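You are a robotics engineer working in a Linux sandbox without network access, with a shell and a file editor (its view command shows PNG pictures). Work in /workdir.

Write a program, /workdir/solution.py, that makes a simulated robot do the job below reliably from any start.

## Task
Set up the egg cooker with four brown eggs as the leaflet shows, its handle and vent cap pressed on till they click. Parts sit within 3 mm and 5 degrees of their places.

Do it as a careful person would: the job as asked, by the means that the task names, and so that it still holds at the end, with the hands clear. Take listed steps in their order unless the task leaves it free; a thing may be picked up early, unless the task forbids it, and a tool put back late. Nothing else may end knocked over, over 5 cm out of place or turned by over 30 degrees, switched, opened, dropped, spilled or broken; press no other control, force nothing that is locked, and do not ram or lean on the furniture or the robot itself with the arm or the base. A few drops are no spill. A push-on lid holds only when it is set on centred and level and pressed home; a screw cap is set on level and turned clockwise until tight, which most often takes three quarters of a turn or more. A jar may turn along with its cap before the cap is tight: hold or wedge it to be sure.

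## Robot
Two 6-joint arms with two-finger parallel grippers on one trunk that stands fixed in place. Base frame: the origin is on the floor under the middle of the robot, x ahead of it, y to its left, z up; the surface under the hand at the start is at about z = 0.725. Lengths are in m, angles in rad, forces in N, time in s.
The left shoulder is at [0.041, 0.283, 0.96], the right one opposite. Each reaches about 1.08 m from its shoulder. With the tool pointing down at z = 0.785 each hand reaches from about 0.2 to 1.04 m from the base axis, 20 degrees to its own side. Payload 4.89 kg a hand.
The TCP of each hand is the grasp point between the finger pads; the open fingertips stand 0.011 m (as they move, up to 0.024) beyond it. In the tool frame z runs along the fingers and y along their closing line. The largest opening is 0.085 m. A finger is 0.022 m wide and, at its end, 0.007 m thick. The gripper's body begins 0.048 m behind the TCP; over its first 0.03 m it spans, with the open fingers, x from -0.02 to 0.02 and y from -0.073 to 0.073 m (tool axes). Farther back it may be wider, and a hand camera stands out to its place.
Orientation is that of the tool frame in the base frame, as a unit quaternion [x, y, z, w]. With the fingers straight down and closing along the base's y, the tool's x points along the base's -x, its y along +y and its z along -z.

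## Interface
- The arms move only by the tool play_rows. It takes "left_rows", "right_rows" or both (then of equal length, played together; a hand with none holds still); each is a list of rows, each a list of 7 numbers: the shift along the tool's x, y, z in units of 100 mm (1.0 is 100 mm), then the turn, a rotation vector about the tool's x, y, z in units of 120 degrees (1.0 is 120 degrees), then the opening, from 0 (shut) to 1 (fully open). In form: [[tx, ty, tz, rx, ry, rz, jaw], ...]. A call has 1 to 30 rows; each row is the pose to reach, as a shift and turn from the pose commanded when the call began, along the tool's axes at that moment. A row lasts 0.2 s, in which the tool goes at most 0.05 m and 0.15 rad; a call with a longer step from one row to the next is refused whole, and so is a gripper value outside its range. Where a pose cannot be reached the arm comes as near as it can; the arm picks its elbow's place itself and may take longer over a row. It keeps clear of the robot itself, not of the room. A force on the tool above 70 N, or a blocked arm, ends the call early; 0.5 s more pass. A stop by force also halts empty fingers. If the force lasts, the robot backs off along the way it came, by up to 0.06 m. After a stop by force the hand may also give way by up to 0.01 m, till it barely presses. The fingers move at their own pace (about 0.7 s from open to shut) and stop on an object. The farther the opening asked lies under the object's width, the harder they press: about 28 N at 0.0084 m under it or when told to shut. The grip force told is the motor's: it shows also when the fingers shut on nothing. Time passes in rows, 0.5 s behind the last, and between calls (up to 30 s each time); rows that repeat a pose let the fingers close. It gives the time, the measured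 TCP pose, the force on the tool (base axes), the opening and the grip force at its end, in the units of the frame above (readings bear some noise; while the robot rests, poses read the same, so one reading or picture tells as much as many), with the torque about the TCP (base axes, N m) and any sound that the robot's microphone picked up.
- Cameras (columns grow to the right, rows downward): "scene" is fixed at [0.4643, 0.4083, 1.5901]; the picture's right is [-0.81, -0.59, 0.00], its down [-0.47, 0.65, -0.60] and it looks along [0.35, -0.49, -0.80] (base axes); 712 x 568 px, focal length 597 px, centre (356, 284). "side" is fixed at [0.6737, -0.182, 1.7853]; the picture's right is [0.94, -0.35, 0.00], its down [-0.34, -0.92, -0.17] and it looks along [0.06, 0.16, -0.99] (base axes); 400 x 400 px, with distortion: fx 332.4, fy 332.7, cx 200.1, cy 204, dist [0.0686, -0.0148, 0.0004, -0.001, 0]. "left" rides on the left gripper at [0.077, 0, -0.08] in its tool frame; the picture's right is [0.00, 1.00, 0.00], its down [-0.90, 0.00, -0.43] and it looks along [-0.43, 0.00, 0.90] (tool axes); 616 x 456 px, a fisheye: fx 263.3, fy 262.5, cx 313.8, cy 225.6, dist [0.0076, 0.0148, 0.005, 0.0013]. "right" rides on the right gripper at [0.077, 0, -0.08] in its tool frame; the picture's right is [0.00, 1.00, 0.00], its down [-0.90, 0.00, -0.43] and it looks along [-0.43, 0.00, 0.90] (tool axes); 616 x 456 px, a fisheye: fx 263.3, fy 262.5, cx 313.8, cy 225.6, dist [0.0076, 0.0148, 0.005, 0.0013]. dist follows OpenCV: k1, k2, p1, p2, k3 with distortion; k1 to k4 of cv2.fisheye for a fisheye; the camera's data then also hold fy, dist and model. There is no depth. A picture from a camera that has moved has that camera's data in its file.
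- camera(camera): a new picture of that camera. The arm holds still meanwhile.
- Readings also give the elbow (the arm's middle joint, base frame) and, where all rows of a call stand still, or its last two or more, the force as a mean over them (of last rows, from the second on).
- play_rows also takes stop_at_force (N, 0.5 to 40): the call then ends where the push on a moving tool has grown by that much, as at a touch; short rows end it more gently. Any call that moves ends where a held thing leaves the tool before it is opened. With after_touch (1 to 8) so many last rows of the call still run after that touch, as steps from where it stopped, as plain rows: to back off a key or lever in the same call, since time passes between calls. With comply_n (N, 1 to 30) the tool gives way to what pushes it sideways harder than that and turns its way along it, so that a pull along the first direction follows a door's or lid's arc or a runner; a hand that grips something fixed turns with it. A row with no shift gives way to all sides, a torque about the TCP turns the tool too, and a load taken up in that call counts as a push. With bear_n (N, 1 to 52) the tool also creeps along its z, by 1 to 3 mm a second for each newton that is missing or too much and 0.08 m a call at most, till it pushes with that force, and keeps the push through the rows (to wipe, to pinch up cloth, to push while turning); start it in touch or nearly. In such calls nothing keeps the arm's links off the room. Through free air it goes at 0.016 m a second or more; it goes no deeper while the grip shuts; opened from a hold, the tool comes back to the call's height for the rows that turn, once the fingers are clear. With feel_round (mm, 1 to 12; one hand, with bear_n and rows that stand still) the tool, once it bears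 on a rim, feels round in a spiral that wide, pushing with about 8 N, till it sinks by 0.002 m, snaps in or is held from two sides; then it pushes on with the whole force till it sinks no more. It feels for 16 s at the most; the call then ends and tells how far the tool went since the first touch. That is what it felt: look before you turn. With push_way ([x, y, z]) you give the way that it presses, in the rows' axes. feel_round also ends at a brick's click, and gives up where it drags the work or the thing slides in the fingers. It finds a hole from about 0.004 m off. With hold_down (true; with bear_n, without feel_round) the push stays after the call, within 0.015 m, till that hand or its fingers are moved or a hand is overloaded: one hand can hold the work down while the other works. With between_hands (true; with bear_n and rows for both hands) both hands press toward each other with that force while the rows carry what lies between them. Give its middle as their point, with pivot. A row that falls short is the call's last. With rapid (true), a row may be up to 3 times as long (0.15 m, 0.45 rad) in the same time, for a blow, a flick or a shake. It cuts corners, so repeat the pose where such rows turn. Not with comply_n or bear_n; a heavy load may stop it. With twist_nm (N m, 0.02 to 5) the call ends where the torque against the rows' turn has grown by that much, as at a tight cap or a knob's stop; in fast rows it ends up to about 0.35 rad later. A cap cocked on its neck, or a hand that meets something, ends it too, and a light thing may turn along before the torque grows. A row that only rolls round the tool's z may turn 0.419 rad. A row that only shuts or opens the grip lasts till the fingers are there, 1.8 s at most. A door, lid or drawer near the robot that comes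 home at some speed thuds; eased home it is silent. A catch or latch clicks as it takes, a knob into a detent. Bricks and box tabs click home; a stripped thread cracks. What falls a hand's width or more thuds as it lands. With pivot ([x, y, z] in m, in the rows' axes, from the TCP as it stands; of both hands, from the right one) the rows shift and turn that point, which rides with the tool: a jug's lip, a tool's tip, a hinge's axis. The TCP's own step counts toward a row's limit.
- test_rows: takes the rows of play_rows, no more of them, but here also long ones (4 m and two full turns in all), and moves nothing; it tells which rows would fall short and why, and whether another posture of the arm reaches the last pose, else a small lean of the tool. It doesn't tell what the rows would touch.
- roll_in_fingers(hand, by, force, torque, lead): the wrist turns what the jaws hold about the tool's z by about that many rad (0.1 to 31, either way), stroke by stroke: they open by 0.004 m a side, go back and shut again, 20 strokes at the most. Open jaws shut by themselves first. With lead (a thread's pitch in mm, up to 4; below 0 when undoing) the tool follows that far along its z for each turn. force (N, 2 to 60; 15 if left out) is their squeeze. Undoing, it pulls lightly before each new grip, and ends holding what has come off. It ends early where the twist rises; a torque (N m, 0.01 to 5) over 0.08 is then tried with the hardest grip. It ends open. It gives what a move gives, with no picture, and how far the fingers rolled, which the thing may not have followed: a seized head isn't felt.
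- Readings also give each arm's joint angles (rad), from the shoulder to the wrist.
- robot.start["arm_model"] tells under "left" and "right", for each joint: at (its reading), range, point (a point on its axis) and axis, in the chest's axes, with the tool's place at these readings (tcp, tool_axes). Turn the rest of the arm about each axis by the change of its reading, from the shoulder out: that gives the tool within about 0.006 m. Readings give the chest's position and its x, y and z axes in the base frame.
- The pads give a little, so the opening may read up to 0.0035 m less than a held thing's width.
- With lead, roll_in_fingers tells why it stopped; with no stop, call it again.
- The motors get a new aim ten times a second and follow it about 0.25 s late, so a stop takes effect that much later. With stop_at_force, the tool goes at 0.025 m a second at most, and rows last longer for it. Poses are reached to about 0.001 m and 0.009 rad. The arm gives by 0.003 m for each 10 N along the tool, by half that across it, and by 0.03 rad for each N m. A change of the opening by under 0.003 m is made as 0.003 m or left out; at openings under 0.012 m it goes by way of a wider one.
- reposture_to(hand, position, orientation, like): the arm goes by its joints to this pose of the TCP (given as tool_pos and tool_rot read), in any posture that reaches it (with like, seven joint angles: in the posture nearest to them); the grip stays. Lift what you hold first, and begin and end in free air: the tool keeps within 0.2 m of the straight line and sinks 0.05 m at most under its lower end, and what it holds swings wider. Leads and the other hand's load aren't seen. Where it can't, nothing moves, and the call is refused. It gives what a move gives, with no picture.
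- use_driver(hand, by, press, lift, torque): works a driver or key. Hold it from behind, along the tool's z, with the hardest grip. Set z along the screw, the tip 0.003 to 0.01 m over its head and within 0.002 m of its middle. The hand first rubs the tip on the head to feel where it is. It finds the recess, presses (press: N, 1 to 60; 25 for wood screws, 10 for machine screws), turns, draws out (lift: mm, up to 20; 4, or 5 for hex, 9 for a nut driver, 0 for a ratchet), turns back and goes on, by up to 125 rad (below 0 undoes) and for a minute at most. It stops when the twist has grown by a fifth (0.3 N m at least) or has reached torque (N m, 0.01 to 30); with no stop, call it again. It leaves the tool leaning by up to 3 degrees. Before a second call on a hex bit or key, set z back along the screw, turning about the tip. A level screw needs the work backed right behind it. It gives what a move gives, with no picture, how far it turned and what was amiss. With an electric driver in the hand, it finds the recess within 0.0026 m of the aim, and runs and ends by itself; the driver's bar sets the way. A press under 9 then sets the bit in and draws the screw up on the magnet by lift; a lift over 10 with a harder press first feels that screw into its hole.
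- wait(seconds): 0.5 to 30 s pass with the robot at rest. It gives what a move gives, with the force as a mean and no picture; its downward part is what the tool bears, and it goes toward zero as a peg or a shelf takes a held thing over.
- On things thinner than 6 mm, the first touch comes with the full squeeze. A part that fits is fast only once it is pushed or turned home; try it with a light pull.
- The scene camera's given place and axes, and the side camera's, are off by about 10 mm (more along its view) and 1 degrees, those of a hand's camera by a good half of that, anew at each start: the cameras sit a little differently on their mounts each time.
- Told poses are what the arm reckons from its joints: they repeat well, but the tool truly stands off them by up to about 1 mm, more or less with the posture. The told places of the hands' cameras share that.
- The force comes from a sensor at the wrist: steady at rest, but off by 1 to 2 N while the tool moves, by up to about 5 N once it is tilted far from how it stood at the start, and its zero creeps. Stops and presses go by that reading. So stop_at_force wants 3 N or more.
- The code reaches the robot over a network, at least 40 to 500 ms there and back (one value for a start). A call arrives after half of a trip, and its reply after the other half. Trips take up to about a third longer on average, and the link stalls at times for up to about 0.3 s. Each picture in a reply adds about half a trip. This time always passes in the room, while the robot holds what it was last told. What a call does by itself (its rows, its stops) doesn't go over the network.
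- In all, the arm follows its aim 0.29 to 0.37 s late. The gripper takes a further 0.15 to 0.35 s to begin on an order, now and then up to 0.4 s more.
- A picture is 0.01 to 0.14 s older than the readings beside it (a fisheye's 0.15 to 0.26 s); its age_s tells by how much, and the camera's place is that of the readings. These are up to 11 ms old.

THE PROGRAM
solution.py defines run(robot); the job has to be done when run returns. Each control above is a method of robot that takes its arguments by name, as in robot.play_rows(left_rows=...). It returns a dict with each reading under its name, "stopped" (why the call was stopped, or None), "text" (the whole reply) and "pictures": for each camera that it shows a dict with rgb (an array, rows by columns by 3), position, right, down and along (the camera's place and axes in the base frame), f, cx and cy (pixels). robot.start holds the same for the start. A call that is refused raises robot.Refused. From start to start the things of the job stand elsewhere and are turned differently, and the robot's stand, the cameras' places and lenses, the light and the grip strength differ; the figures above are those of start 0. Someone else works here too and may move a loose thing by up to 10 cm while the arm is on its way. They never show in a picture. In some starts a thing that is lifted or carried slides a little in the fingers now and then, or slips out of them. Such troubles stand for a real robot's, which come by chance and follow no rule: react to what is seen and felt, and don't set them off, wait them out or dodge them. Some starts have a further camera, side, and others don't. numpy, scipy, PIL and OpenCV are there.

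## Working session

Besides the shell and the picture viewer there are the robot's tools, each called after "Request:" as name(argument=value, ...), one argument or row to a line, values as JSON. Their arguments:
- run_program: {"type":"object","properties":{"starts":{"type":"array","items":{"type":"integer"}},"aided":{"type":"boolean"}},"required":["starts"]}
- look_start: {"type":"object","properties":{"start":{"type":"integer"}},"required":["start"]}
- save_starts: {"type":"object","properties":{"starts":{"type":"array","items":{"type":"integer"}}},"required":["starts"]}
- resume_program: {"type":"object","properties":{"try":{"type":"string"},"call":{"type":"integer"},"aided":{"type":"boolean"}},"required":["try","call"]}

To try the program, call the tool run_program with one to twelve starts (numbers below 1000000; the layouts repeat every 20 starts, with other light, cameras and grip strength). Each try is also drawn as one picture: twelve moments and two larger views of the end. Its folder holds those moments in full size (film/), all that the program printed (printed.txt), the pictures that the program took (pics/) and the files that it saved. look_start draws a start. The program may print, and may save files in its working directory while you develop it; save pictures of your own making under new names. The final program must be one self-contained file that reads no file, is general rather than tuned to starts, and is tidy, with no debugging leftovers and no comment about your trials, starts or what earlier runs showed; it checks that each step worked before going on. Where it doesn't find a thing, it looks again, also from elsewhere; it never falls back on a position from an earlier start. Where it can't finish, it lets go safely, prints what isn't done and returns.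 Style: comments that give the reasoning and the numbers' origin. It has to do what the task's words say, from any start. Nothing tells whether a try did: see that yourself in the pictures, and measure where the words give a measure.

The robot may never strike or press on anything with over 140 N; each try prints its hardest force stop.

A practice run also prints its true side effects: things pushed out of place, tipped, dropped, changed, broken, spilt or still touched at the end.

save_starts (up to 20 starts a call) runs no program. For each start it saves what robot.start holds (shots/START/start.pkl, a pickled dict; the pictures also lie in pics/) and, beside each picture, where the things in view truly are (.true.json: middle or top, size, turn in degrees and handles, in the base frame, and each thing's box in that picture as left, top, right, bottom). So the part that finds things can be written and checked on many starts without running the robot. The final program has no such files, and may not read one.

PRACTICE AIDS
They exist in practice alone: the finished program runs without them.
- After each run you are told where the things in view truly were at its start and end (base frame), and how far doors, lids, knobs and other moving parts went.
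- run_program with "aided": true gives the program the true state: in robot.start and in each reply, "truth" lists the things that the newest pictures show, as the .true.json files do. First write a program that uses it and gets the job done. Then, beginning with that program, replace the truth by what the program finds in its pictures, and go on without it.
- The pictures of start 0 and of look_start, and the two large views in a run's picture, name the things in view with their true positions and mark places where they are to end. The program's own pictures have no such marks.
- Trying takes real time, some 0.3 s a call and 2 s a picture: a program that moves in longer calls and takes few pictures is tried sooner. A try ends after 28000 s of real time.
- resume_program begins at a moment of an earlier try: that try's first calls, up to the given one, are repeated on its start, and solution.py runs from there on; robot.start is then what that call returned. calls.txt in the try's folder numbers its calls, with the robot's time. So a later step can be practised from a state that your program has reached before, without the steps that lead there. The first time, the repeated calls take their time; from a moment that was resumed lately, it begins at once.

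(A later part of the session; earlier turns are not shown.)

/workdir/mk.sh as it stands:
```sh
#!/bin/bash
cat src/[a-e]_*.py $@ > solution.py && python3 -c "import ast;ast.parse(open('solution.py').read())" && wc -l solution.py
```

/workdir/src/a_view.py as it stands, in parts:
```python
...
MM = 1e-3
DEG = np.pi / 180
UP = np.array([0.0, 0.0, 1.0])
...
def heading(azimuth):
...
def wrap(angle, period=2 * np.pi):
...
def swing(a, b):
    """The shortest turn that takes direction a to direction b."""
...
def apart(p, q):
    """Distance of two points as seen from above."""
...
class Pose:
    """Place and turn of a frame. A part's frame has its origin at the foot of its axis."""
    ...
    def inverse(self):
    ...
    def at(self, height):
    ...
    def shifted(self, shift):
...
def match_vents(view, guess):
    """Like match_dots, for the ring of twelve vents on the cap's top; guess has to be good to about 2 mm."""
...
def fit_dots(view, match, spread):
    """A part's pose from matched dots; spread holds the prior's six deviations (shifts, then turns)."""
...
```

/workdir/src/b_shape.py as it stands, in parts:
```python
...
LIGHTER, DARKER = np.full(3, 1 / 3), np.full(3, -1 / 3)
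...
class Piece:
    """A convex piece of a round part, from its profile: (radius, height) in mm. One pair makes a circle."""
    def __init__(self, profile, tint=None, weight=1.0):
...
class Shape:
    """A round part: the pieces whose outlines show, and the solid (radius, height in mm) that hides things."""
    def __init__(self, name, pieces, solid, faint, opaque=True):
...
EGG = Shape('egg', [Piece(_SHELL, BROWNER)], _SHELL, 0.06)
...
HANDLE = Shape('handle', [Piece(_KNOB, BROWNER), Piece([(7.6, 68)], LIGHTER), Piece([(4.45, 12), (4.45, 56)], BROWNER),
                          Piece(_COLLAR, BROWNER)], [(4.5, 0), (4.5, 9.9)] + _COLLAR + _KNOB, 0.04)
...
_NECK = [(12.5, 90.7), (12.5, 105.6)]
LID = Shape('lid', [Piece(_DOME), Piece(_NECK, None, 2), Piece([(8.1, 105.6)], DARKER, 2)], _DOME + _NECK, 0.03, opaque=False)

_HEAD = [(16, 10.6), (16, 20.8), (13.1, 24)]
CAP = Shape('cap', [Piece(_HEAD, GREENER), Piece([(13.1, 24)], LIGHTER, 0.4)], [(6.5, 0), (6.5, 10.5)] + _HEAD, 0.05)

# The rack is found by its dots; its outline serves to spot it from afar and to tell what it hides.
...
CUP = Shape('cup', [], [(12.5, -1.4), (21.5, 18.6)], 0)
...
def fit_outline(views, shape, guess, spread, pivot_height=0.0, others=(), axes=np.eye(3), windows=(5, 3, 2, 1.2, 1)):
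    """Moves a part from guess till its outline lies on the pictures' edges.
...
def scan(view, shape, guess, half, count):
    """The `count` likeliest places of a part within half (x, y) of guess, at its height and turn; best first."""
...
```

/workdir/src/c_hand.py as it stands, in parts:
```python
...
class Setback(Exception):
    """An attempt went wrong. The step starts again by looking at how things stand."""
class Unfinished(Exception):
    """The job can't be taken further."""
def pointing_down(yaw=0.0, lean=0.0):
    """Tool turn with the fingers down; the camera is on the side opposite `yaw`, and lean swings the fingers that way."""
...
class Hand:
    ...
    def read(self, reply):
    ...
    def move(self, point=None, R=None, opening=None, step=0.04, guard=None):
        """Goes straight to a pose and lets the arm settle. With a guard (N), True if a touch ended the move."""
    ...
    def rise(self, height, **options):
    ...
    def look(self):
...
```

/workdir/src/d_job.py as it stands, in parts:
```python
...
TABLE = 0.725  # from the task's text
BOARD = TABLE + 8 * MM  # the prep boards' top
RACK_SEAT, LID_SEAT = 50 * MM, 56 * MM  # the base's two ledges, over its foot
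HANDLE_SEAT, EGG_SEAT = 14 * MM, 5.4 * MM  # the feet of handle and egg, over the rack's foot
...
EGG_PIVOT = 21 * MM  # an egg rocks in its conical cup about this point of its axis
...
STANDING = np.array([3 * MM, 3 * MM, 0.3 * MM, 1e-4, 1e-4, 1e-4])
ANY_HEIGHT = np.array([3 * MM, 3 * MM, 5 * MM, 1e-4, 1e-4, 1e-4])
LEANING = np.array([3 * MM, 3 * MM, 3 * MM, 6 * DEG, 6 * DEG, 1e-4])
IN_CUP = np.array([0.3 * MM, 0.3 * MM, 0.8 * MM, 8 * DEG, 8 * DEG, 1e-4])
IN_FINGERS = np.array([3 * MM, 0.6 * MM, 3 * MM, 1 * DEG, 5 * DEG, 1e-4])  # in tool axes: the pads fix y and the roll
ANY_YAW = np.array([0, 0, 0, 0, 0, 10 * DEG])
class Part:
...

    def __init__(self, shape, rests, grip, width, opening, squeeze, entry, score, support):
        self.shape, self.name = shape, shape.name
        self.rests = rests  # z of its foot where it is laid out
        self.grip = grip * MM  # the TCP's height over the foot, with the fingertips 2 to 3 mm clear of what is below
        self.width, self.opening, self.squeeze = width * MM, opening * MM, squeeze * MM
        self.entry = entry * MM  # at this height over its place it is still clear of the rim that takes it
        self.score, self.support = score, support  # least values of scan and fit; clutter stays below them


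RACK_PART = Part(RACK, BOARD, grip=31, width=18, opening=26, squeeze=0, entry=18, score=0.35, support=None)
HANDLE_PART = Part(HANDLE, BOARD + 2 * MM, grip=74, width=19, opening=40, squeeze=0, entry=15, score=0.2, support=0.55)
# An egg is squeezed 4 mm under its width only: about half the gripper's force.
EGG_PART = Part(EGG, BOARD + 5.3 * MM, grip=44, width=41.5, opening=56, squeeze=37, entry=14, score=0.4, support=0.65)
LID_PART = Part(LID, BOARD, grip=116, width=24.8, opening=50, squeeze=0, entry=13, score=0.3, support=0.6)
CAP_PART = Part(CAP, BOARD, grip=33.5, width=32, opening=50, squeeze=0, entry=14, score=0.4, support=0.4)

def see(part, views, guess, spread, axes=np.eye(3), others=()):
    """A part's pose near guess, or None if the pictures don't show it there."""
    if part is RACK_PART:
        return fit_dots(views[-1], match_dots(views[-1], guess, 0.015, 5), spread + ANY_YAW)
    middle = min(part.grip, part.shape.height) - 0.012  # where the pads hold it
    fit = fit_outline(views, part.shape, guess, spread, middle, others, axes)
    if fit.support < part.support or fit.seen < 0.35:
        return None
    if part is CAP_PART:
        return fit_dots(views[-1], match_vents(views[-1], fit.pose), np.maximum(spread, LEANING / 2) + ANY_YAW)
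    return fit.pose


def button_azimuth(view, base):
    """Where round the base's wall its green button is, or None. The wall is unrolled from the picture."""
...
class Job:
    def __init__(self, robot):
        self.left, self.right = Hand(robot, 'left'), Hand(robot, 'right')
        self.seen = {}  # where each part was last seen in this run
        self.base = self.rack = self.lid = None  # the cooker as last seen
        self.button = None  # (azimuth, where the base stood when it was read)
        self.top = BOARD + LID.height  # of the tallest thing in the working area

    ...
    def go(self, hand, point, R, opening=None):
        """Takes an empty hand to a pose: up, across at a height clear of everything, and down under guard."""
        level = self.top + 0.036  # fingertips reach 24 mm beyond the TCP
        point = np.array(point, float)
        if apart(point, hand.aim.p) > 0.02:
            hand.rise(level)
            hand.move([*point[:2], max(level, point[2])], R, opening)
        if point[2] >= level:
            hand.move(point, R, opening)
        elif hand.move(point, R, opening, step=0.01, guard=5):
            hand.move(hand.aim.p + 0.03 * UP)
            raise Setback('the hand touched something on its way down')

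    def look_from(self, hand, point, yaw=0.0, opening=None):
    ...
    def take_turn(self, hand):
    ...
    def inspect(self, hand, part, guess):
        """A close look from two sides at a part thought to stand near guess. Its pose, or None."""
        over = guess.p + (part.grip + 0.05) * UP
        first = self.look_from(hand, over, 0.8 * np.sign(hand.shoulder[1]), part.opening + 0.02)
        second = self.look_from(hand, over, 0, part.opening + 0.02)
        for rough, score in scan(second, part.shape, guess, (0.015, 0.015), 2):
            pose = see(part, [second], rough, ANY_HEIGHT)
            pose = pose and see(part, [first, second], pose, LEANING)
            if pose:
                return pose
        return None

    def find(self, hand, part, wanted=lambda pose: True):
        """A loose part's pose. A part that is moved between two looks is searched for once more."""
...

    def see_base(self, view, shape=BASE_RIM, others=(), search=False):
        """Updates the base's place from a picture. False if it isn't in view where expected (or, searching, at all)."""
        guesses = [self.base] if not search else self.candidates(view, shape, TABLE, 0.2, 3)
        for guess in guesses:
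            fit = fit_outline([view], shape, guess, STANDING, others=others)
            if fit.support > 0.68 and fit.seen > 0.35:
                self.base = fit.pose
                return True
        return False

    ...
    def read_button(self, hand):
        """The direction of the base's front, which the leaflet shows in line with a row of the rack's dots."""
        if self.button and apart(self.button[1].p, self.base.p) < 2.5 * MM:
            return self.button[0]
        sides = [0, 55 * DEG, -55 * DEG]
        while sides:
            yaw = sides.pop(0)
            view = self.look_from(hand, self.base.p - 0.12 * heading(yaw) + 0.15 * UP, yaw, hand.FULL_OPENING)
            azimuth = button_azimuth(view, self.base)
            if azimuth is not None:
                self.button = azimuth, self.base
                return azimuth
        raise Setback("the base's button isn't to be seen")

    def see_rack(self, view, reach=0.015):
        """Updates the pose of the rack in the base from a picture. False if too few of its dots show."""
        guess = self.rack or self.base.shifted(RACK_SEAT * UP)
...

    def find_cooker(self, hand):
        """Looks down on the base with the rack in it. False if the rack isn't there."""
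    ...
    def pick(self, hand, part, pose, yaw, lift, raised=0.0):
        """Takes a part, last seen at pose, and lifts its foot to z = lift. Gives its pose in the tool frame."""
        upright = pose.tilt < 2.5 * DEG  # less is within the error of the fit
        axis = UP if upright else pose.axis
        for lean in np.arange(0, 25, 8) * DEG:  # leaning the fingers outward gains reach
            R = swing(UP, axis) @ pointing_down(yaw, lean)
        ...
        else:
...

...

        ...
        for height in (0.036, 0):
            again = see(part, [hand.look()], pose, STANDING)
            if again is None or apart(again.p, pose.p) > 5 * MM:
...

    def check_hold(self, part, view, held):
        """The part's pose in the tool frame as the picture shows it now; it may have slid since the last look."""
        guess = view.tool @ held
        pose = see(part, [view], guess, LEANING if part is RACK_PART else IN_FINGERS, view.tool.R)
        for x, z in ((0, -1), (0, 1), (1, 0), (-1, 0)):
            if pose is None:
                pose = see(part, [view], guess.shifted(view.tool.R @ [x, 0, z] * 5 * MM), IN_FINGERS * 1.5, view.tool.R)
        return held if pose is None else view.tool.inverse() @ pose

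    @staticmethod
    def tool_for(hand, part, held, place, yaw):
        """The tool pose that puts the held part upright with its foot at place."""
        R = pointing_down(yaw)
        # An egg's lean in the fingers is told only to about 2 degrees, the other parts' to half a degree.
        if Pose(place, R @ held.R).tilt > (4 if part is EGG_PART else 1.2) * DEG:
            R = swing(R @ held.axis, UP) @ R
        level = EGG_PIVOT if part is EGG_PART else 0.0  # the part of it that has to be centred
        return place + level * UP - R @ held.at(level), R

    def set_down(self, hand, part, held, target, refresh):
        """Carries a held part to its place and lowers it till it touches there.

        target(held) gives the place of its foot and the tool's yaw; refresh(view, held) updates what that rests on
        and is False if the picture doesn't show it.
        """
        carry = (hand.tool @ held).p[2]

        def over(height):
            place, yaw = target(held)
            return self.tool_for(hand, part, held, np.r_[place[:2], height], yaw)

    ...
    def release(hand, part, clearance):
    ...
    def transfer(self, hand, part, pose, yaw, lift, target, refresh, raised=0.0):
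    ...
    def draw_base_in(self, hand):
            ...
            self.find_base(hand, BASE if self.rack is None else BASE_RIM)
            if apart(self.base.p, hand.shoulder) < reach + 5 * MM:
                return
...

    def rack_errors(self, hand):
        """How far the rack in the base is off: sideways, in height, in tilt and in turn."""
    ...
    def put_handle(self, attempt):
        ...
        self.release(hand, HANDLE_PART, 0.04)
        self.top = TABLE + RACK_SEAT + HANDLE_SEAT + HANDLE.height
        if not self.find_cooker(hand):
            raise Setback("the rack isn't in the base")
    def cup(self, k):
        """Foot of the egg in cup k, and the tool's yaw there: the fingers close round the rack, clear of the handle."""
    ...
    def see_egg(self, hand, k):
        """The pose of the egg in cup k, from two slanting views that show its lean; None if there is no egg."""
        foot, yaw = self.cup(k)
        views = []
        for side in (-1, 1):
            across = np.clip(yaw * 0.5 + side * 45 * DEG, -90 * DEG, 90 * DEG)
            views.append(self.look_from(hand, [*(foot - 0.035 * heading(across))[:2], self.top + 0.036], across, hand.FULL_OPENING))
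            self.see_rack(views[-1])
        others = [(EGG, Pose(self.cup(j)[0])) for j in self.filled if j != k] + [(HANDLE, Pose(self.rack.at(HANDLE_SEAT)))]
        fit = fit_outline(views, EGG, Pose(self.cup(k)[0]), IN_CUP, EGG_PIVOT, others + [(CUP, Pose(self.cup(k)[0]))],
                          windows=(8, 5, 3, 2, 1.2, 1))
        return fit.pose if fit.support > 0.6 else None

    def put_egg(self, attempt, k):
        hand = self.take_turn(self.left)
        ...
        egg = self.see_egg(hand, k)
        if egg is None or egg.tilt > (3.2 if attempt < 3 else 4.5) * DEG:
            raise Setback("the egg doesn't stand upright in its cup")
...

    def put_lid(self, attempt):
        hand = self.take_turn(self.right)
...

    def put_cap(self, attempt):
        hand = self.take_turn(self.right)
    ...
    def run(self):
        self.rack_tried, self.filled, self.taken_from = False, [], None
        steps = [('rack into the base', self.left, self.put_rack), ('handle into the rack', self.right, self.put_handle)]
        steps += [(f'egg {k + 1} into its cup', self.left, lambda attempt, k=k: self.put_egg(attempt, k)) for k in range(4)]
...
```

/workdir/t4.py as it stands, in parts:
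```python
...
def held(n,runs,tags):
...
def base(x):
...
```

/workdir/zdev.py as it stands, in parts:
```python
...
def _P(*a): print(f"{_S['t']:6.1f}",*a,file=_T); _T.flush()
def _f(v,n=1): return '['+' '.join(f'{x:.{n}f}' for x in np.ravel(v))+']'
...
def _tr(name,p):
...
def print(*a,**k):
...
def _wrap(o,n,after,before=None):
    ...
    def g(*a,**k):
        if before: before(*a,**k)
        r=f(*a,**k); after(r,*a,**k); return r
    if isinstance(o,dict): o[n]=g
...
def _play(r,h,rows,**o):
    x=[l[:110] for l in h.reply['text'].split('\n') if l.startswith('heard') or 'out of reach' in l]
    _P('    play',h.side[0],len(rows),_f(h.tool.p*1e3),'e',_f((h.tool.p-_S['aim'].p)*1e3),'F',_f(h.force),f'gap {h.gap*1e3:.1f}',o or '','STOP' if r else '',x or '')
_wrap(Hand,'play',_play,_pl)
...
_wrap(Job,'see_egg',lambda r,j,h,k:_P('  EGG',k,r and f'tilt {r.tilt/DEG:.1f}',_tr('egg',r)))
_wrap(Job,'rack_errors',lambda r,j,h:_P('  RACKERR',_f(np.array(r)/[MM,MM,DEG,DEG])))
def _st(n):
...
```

View /workdir/v/a.png

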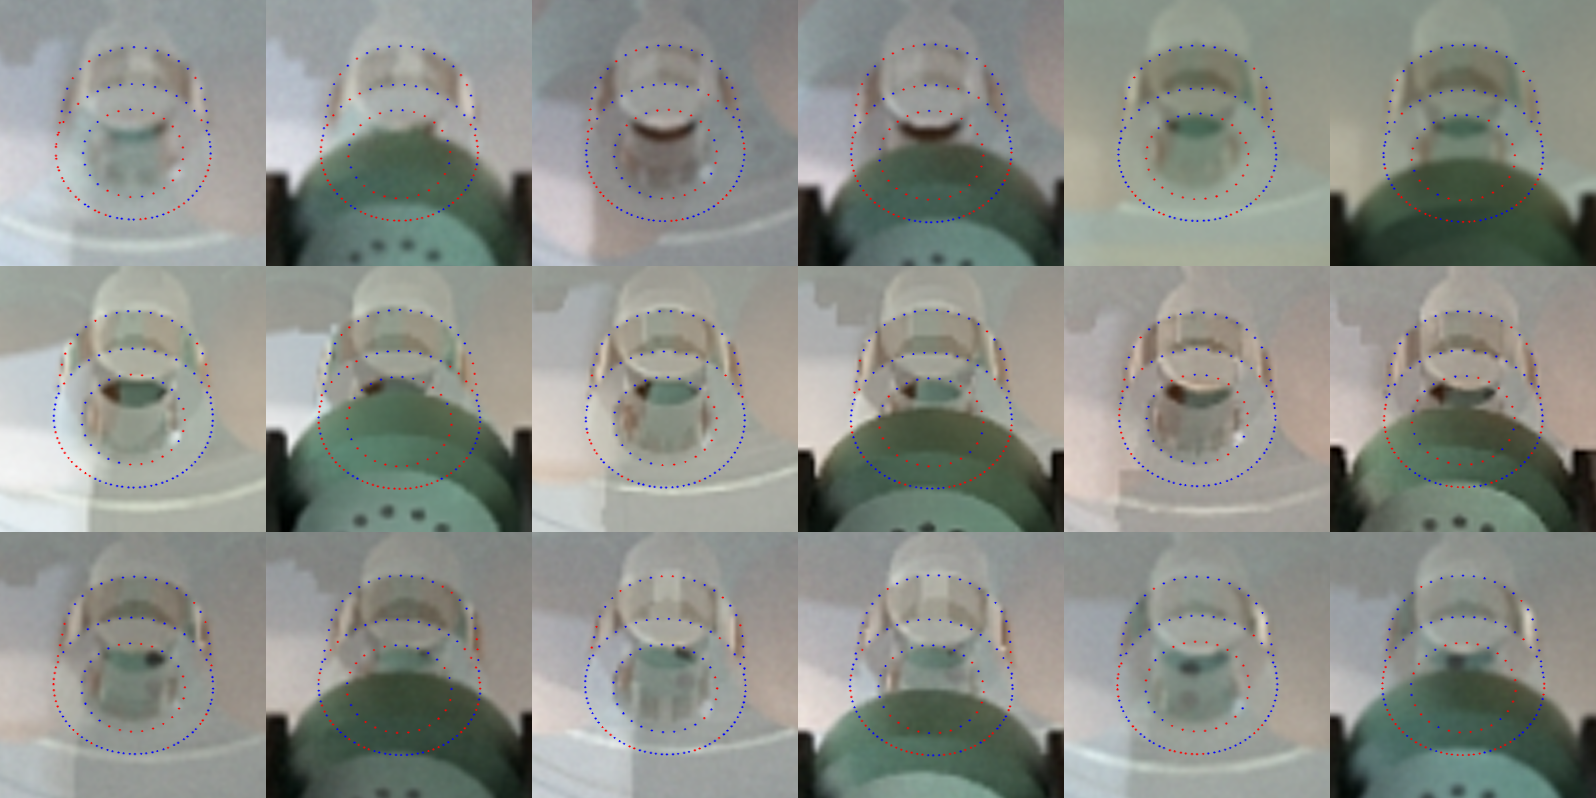

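```bash
cd /workdir; python3 - <<'EOF'
import re,glob,numpy as np
for f in glob.glob('runs/010*/trace.txt'):
    L=open(f).read().split('\n'); E=[]
    for i,l in enumerate(L):
        m=re.search(r'play .* e \[(.*?)\]',l)
        if m and 'STOP' not in l and 'bear' not in l:
            e=np.array(m[1].split(),float); E.append(e)
            if abs(e).max()>1.5: print(f[5:15],L[i-2][:130],'\n          ',l[:150])
    print(np.median(np.abs(E),0),np.percentile(np.abs(E),95,0))
EOF
grep -A12 'STEP put_cap' runs/010_start3/trace.txt | head -1; grep -B22 -A10 'DOWN cap' runs/010_start3/trace.txt | cut -c1-175; grep -E 'lid' runs/010_start3/trace.txt | grep -E 'fit|HOLD' | tail -12| cut -c1-175
```

```text
010_start2   44.0     fit base [8] sup 0.68 seen 0.60 [851.3 -67.8 725.0] lean[0.0 -0.0] yaw 0.0 | err[0.3 -0.8 0.0] ttilt 0 tyaw -21 
             52.2     play l 24 [704.7 -67.8 798.8] e [1.0 0.2 1.8] F [3.2 -0.6 4.1] gap 0.0 {'stop_at_force': 15}  
010_start2   63.1     fit base [10] sup 0.71 seen 0.59 [767.2 -72.8 725.1] lean[0.0 -0.0] yaw 0.0 | err[0.2 -0.8 0.1] ttilt 0 tyaw -25 
             68.2     play l 8 [702.5 -72.8 798.8] e [2.2 0.1 1.8] F [6.2 -0.6 2.9] gap 0.0 {'stop_at_force': 15}  
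010_start2  168.2     play r 5 [765.4 -74.6 863.7] e [0.0 0.0 -0.9] F [-2.7 -1.1 21.2] gap 18.9 {'bear_n': 22}  ['heard: snap'] 
            171.8     play r 4 [764.6 -75.4 892.7] e [0.1 -0.1 -11.0] F [-0.7 0.5 0.4] gap 31.2   
010_start2  177.3     play r 10 [560.8 -336.6 974.8] e [0.4 -0.6 -0.2] F [-0.1 0.9 0.5] gap 85.1    
            182.1     play l 13 [763.0 -76.0 895.0] e [-2.6 -1.9 0.0] F [-0.3 -0.4 0.0] gap 85.1   
010_start2  387.9   EGG 3 tilt 2.4 | err[0.0 -0.1 0.2] ttilt 0 tyaw -72 
            391.7     play l 12 [558.4 335.4 974.2] e [-1.6 -0.6 -0.8] F [-0.1 -0.7 -0.4] gap 85.1   
[0.2 0.2 0.2] [0.87 0.7  0.87]
010_start3   38.6     fit base [8] sup 0.73 seen 0.65 [821.6 -60.8 725.1] lean[0.0 -0.0] yaw -0.0 | err[0.6 0.2 0.1] ttilt 0 tyaw 11 
             44.9     play l 17 [710.0 -60.9 798.9] e [1.7 -0.0 1.9] F [5.4 0.2 3.1] gap 0.0 {'stop_at_force': 15}  
010_start3  167.7     play r 5 [772.5 -62.0 863.2] e [-0.1 0.3 -1.4] F [-1.6 0.3 12.7] gap 18.9 {'bear_n': 14}  ['heard: snap'] 
            170.8     play r 4 [772.2 -62.2 896.5] e [-0.0 -0.2 -6.7] F [-1.1 0.4 -0.7] gap 31.7   
010_start3  172.6     fit base [39] sup 1.00 seen 1.00 [773.2 -62.6 724.1] lean[0.0 -0.0] yaw -0.0 | err[1.2 -0.6 -0.9] ttilt 0 tyaw 9 
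            175.5     play r 10 [558.7 -335.8 973.3] e [-1.1 0.1 -1.7] F [0.0 1.1 -0.5] gap 85.1   
010_start3  578.5     play r 5 [772.2 -61.7 911.6] e [0.2 -0.3 -1.4] F [-1.9 -1.6 13.8] gap 32.0 {'bear_n': 14}  ['heard: snap'] 
            581.7     play r 4 [772.3 -61.8 944.3] e [0.3 0.0 -7.3] F [-0.4 0.4 -1.2] gap 43.5   
010_start3  581.7     dots 133 12 [772.7 -61.8 878.2] lean[-0.5 -0.6] yaw 0.2 | err[0.6 0.1 -0.8] ttilt 0 tyaw 1 
            584.6     play r 10 [559.7 -335.8 977.0] e [-0.1 0.1 2.0] F [0.4 2.0 -0.2] gap 43.5   
[0.2 0.2 0.2] [0.765 0.6   0.765]
 543.7 STEP put_cap (0,) call 391
 561.9     dots 129 12 [735.5 -360.5 732.7] lean[-0.0 -0.1] yaw -0.0 | err[0.4 -0.6 -0.3] ttilt 0 tyaw 1
 563.3     play r 1 [735.5 -360.6 766.0] e [0.1 -0.0 -0.2] F [0.0 0.2 -0.5] gap 32.0   
 565.2     play r 6 [735.6 -360.5 786.0] e [0.2 0.1 -0.1] F [-0.1 0.9 -1.8] gap 32.0   
 568.7     play r 14 [735.6 -360.3 932.1] e [0.1 0.2 0.2] F [0.6 0.9 -1.0] gap 32.0   
 571.8     play r 12 [772.8 -62.0 931.5] e [0.2 0.4 -0.6] F [-0.3 0.4 -0.8] gap 32.0   
 571.8   look #130 call 408 right [772.8 -62.0 931.5] yaw 0
 571.8     fit cap [130] sup 0.98 seen 0.80 [773.6 -62.4 897.6] lean[0.3 0.3] yaw -0.0 | err[1.7 -0.3 -1.4] ttilt 1 tyaw 1
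 571.8     dots 130 12 [773.0 -62.6 897.9] lean[0.2 1.1] yaw -0.4 | err[1.1 -0.4 -1.1] ttilt 1 tyaw 1
 571.8   HOLD cap  [-0.2 -0.6 33.6] lean[-0.2 0.9] yaw -179.5 | err[1.1 -0.4 -1.1] ttilt 1 tyaw 1
 571.8     fit base [130] sup 0.91 seen 0.77 [773.1 -62.7 724.4] lean[0.0 -0.0] yaw -0.0 | err[1.1 -0.7 -0.6] ttilt 0 tyaw 9
 573.0     play r 2 [772.8 -62.3 927.6] e [0.5 -0.5 -0.6] F [0.3 0.5 -1.7] gap 32.0 {'stop_at_force': 4}  
 573.0   look #131 call 410 right [772.8 -62.3 927.6] yaw 0
 573.0     fit cap [131] sup 0.98 seen 0.80 [773.6 -62.9 893.6] lean[0.2 1.0] yaw -0.4 | err[1.7 -0.7 -1.4] ttilt 1 tyaw 1
 573.0     dots 131 12 [773.0 -62.9 894.0] lean[0.2 1.1] yaw -0.5 | err[1.1 -0.7 -1.0] ttilt 1 tyaw 1
 573.0   HOLD cap  [-0.2 -0.6 33.6] lean[-0.2 0.9] yaw -179.5 | err[1.1 -0.7 -1.0] ttilt 1 tyaw 1
 573.0     fit base [131] sup 0.91 seen 0.77 [773.0 -62.7 724.4] lean[0.0 -0.0] yaw -0.0 | err[1.0 -0.7 -0.6] ttilt 0 tyaw 9
 574.3     play r 2 [772.7 -61.3 924.9] e [0.4 0.5 -0.3] F [0.2 0.8 -0.4] gap 32.0   
 576.6     play r 9 [772.0 -61.4 913.0] e [-0.3 0.4 3.8] F [0.6 0.2 0.3] gap 32.0 {'stop_at_force': 3.5} STOP 
 576.6   look #132 call 413 right [772.0 -61.4 913.0] yaw 0
 576.6     fit cap [132] sup 0.99 seen 0.80 [772.8 -62.0 879.0] lean[0.4 0.9] yaw -0.4 | err[1.8 0.2 -1.0] ttilt 1 tyaw 1
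 576.6     dots 132 12 [772.2 -62.0 879.4] lean[0.3 1.1] yaw -0.5 | err[1.3 0.2 -0.6] ttilt 1 tyaw 1
 576.6   HOLD cap  [-0.2 -0.6 33.6] lean[-0.2 1.0] yaw -179.4 | err[1.3 0.2 -0.6] ttilt 1 tyaw 1
 576.6   DOWN cap off [-0.3 0.4 -1.2] F [0.6 0.2 0.3]
 578.5     play r 5 [772.2 -61.7 911.6] e [0.2 -0.3 -1.4] F [-1.9 -1.6 13.8] gap 32.0 {'bear_n': 14}  ['heard: snap']
 580.2     play r 1 [772.3 -61.8 911.6] e [0.1 -0.1 0.0] F [0.8 0.7 -0.9] gap 43.5   
 581.7     play r 4 [772.3 -61.8 944.3] e [0.3 0.0 -7.3] F [-0.4 0.4 -1.2] gap 43.5   
 581.7   look #133 call 417 right [772.3 -61.8 944.3] yaw 0
 581.7     fit base [133] sup 0.83 seen 1.00 [773.0 -62.6 724.4] lean[0.0 -0.0] yaw -0.0 | err[1.0 -0.6 -0.6] ttilt 0 tyaw 9
 581.7     fit cap [133] sup 0.90 seen 1.00 [772.9 -62.1 878.0] lean[0.1 0.1] yaw -0.0 | err[0.9 -0.1 -1.0] ttilt 0 tyaw 1
 581.7     dots 133 12 [772.7 -61.8 878.2] lean[-0.5 -0.6] yaw 0.2 | err[0.6 0.1 -0.8] ttilt 0 tyaw 1
 581.7 PRINT The egg cooker is set up.
 584.6     play r 10 [559.7 -335.8 977.0] e [-0.1 0.1 2.0] F [0.4 2.0 -0.2] gap 43.5   
 585.6     play r 2 [559.8 -335.8 976.0] e [0.0 0.1 1.0] F [0.6 1.3 -0.7] gap 43.5   
 518.8   HOLD lid  [-1.1 -0.4 116.5] lean[0.6 0.0] yaw 179.9 | err[1.5 0.4 -1.0] ttilt 0 tyaw 1
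 522.7     fit lid [118] sup 0.78 seen 0.74 [773.4 -62.3 794.1] lean[-0.8 -0.6] yaw 0.1 | err[1.6 0.2 0.1] ttilt 0 tyaw 1
 522.7   HOLD lid  [-1.2 0.6 115.7] lean[0.8 -0.5] yaw 179.9 | err[1.6 0.2 0.1] ttilt 0 tyaw 1
 525.5     fit lid [119] sup 0.83 seen 0.74 [771.4 -62.4 785.7] lean[0.5 -0.8] yaw 0.6 | err[0.8 0.9 -0.4] ttilt 1 tyaw 1
 525.5   HOLD lid  [1.0 2.0 115.8] lean[-0.4 -1.3] yaw 179.9 | err[0.8 0.9 -0.4] ttilt 1 tyaw 1
 529.3     fit lid [120] sup 0.75 seen 0.74 [772.7 -62.5 865.3] lean[-0.5 -0.1] yaw -0.1 | err[0.2 1.4 0.3] ttilt 1 tyaw 0
 529.3   HOLD lid  [0.9 1.9 115.1] lean[-0.1 -1.2] yaw 179.9 | err[0.2 1.4 0.3] ttilt 1 tyaw 0
 533.3     fit lid [121] sup 0.78 seen 0.74 [772.5 -62.4 793.0] lean[0.3 -0.3] yaw -0.1 | err[0.8 1.3 0.0] ttilt 1 tyaw 0
 533.3   HOLD lid  [1.0 2.1 115.8] lean[-0.4 -1.3] yaw 179.9 | err[0.8 1.3 0.0] ttilt 1 tyaw 0
 536.5     fit lid [122] sup 0.83 seen 0.74 [772.0 -61.1 783.1] lean[0.3 -0.4] yaw -0.1 | err[0.3 1.5 0.1] ttilt 1 tyaw 0
 536.5   HOLD lid  [1.0 2.7 115.7] lean[-0.4 -1.7] yaw 179.9 | err[0.3 1.5 0.1] ttilt 1 tyaw 0
 543.7     fit lid [123, 124] sup 0.76 seen 0.94 [772.1 -62.2 782.6] lean[0.2 -0.1] yaw -0.1 | err[0.3 0.7 1.6] ttilt 0 tyaw 0
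```

```bash
cd /workdir; python3 - <<'EOF'
def sub(f,a,b,n=1):
    s=open(f).read(); assert s.count(a)>=1,(f,a); open(f,'w').write(s.replace(a,b))
B='src/b_shape.py'; D='src/d_job.py'
sub(B,"""LID = Shape('lid', [Piece(_DOME), Piece(_NECK, None, 2), Piece([(8.1, 105.6)], DARKER, 2)], _DOME + _NECK, 0.03, opaque=False)
""","""LID = Shape('lid', [Piece(_DOME), Piece(_NECK, None, 2), Piece([(8.1, 105.6)], DARKER, 2)], _DOME + _NECK, 0.03,
            opaque=False)
# In the base, the dome's outline runs too close to the base's own edges to be told from them; the neck's doesn't.
NECK = Shape('lid', [Piece(_NECK), Piece([(12.5, 105.6)]), Piece([(8.1, 105.6)])], _NECK, 0.03, opaque=False)
""")
sub(D,"""    def __init__(self, shape, rests, grip, width, opening, squeeze, entry, score, support):""",
"""    def __init__(self, shape, rests, grip, width, opening, squeeze, entry, score, support, blur):""")
sub(D,"""clutter stays below them
""","""clutter stays below them
        self.shift_error, self.lean_error = blur[0] * MM, blur[1] * DEG  # a fit can be off by this much
""")
sub(D,"score=0.35, support=None)","score=0.35, support=None,\n                 blur=(0, 1.2))")
sub(D,"score=0.2, support=0.55)","score=0.2,\n                   support=0.55, blur=(0.8, 2))")
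sub(D,"score=0.4, support=0.65)","score=0.4,\n                support=0.62, blur=(1.6, 7))")
sub(D,"score=0.3, support=0.6)","score=0.3, support=0.6,\n                blur=(2, 2))")
sub(D,"score=0.4, support=0.4)","score=0.4, support=0.4,\n                blur=(0, 2))")
sub(D,"""        return fit_dots(views[-1], match_vents(views[-1], fit.pose), np.maximum(spread, LEANING / 2) + ANY_YAW)""",
"""        return fit_dots(views[-1], match_vents(views[-1], fit.pose), spread + ANY_YAW)""")
sub(D,"""        if apart(point, hand.aim.p) > 0.02:
            hand.rise(level)
            hand.move([*point[:2], max(level, point[2])], R, opening)
        if point[2] >= level:
            hand.move(point, R, opening)
        elif hand.move""","""        if apart(point, hand.aim.p) > 0.02:
            hand.rise(level)
            if point[2] < level:
                hand.move([*point[:2], level], R, opening)
        if point[2] >= level:
            hand.move(point, R, opening)
        elif hand.move""")
sub(D,"""            if pose:
                return pose
        return None
""","""            if pose and pose.tilt < part.lean_error:
                pose = see(part, [first, second], Pose(pose.at(part.middle) - part.middle * UP), ANY_HEIGHT)
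            if pose:
                return pose
        return None
""")
sub(D,"""        self.width, self.opening""","""        self.middle = min(self.grip, shape.height) - 0.012  # where the pads hold it
        self.width, self.opening""")
sub(D,"""    middle = min(part.grip, part.shape.height) - 0.012  # where the pads hold it
    fit = fit_outline(views, part.shape, guess, spread, middle, others, axes)""","""    fit = fit_outline(views, part.shape, guess, spread, part.middle, others, axes)""")
sub(D,"if fit.support > 0.68 and","if fit.support > 0.6 and")
s=open(D).read()
a=s.index("        sides = [0, 55 * DEG"); b=s.index("    def see_rack")
s=s[:a]+'''        for yaw in (0, 55 * DEG, -55 * DEG):
            # The button stands out from the wall, so it reads true only from straight in front.
            for _ in range(3):
                view = self.look_from(hand, self.base.p - 0.12 * heading(yaw) + 0.15 * UP, yaw, hand.FULL_OPENING)
                azimuth = button_azimuth(view, self.base) if self.see_base(view) else None
                if azimuth is None:
                    break
                if abs(wrap(azimuth + np.pi - yaw)) < 4 * DEG:
                    self.button = azimuth, self.base
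                    return azimuth
                yaw = wrap(azimuth + np.pi)
        raise Setback("the base's button isn't to be seen")

'''+s[b:]
a=s.index("    def check_hold"); b=s.index("    def set_down")
s=s[:a]+'''    def check_hold(self, part, view, held):
        """The part's pose in the tool frame, which may have slid since the last look.

        A change within the error of the fit is ignored: the place where the part was gripped is known better.
        """
        guess, others = view.tool @ held, self.clutter()
        if part is RACK_PART:
            pose = see(part, [view], guess, LEANING)
            return held if pose is None else view.tool.inverse() @ pose
        for x, z in ((0, 0), (0, -1), (0, 1), (1, 0), (-1, 0)):
            pose = see(part, [view], guess.shifted(view.tool.R @ [x, 0, z] * 5 * MM), IN_FINGERS, view.tool.R, others)
            if pose:
                break
        else:
            return held
        if np.arccos(min(pose.axis @ guess.axis, 1)) < part.lean_error:
            slid = guess.shifted(pose.at(part.middle) - guess.at(part.middle))
            pose = see(part, [view], slid, IN_FINGERS * [1, 1, 1, 0.01, 0.01, 1], view.tool.R, others) or slid
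            if np.linalg.norm(pose.p - guess.p) < part.shift_error:
                return held
        return view.tool.inverse() @ pose

    @staticmethod
    def tool_for(part, held, place, yaw):
        """The tool pose that puts the held part upright with its foot at place."""
        R = pointing_down(yaw)
        R = swing(R @ held.axis, UP) @ R
        return place - R @ held.p, R

'''+s[b:]
s=s.replace("self.tool_for(hand, part, held,","self.tool_for(part, held,")
s=s.replace('''        upright = pose.tilt < 2.5 * DEG  # less is within the error of the fit
        axis = UP if upright else pose.axis
''','''        axis = pose.axis if pose.tilt > 1.2 * DEG else UP
''')
s=s.replace("again = see(part, [hand.look()], pose, STANDING)","again = see(part, [hand.look()], pose, STANDING, others=self.clutter(pose))")
s=s.replace('''    def see_base(self, view''','''    def clutter(self, near=None):
        """What stands in the cooker and can hide an egg; with near, also the cup that an egg there would stand in."""
        things = [(EGG, Pose(self.cup(k)[0])) for k in self.filled]
        if self.handle_in:
            things.append((HANDLE, Pose(self.rack.at(HANDLE_SEAT))))
            things += [(CUP, Pose(self.cup(k)[0])) for k in range(4) if near and apart(near.p, self.cup(k)[0]) < 0.015]
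        return things

    def see_base(self, view''')
s=s.replace("        self.top = TABLE + RACK_SEAT + HANDLE_SEAT + HANDLE.height\n","        self.handle_in, self.top = True, TABLE + RACK_SEAT + HANDLE_SEAT + HANDLE.height\n")
s=s.replace("        self.rack_tried, self.filled, self.taken_from = False, [], None\n","")
s=s.replace("        self.top = BOARD + LID.height  #","        self.rack_tried, self.handle_in, self.filled, self.taken_from = False, False, [], None\n        self.top = BOARD + LID.height  #")
a=s.index("            if apart(self.base.p, hand.shoulder) < reach + 5"); b=s.index("    def rack_errors")
s=s[:a]+'''            if apart(self.base.p, hand.shoulder) < reach + 8 * MM:
                return
            x, y = self.base.p[:2]
            goal = hand.shoulder[0] + np.sqrt(max(reach ** 2 - (y - hand.shoulder[1]) ** 2, 0.3))
            # Shut fingers go inside, 8 mm over the heating plate, and meet the near wall 62 mm from the middle.
            self.go(hand, [x - 0.035, y, TABLE + 0.125], pointing_down(), 0)
            if not self.see_base(hand.look()) or apart(self.base.p, (x, y)) > 5 * MM:
                continue
            self.go(hand, [x - 0.035, y, TABLE + 0.072], pointing_down())
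            hand.move([goal - 0.062, y, TABLE + 0.072], step=0.005, guard=15)
            hand.move(hand.aim.p + [0.015, 0, 0.005])
            self.base = self.base.shifted([goal - x, 0, 0])
        raise Setback("the base doesn't come within reach")

'''+s[b:]
a=s.index("        foot, yaw = self.cup(k)\n        views = []"); b=s.index("    def put_egg")
s=s[:a]+'''        views = []
        for yaw in (-80 * DEG, 0, 80 * DEG)[::1 if hand.yaw < 0 else -1]:
            point = [*(self.cup(k)[0] - 0.035 * heading(yaw))[:2], self.top + 0.036]
            views.append(self.look_from(hand, point, yaw, hand.FULL_OPENING))
            self.see_rack(views[-1])
        upright = Pose(self.cup(k)[0])
        fit = fit_outline(views, EGG, upright, IN_CUP, EGG_PIVOT, self.clutter(upright), windows=(8, 5, 3, 2, 1.2, 1))
        return fit.pose if fit.support > 0.6 else None

'''+s[b:]
s=s.replace("egg.tilt > (3.2 if attempt < 3 else 4.5) * DEG","egg.tilt > 5 * DEG")
a=s.index("    def put_lid"); b=s.index("    def put_cap")
s=s[:a]+'''    def see_lid(self, hand):
        """The lid on the base, placed by its neck as seen from two sides; None if it isn't there."""
        views = [self.look_from(hand, self.base.at(LID_SEAT + LID.height + 0.04), yaw, 0.07) for yaw in (-0.9, 0.9, 0)]
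        self.see_base(views[-1])
        fits = [fit_outline(views, NECK, guess, ANY_HEIGHT, LID.height, windows=(3, 2, 1.2, 1))
                for guess, _ in scan(views[-1], NECK, Pose(self.base.at(LID_SEAT)), (0.015, 0.015), 3)]
        best = max(fits, key=lambda fit: fit.support)
        return best.pose if best.support > 0.45 else None

    def put_lid(self, attempt):
        hand = self.take_turn(self.right)
        self.find_cooker(hand)
        lid = self.find(hand, LID_PART)
        self.transfer(hand, LID_PART, lid, 0, self.top + 0.008, lambda held: (self.base.at(LID_SEAT), 0),
                      lambda view, held: self.see_base(view))
        self.release(hand, LID_PART, 0.03)
        self.top = TABLE + LID_SEAT + LID.height
        self.lid = self.see_lid(hand)
        if self.lid is None or np.linalg.norm(self.lid.p - self.base.at(LID_SEAT)) > 3 * MM:
            raise Unfinished("the lid doesn't sit in the base")

'''+s[b:]
open(D,'w').write(s)
Z='zdev.py'
sub(Z,"        r=f(*a,**k); after(r,*a,**k); return r","        try: r=f(*a,**k)\n        except Setback:\n            if n=='play': after('SLIP',*a,**k)\n            raise\n        after(r,*a,**k); return r")
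sub(Z,"'STOP' if r else ''","r if r=='SLIP' else 'STOP' if r else ''")
sub(Z,"_wrap(Job,'rack_errors'","_wrap(Job,'see_lid',lambda r,j,h:_P('  LID',r and _f((r.p-j.base.at(LID_SEAT))*1e3),_tr('lid',r)))\n_wrap(Job,'rack_errors'")
EOF
./mk.sh zdev.py; grep -n "EGG_PIVOT" src/d_job.py
```

```text
1277 solution.py
11:EGG_PIVOT = 21 * MM  # an egg rocks in its conical cup about this point of its axis
489:        fit = fit_outline(views, EGG, upright, IN_CUP, EGG_PIVOT, self.clutter(upright), windows=(8, 5, 3, 2, 1.2, 1))
```

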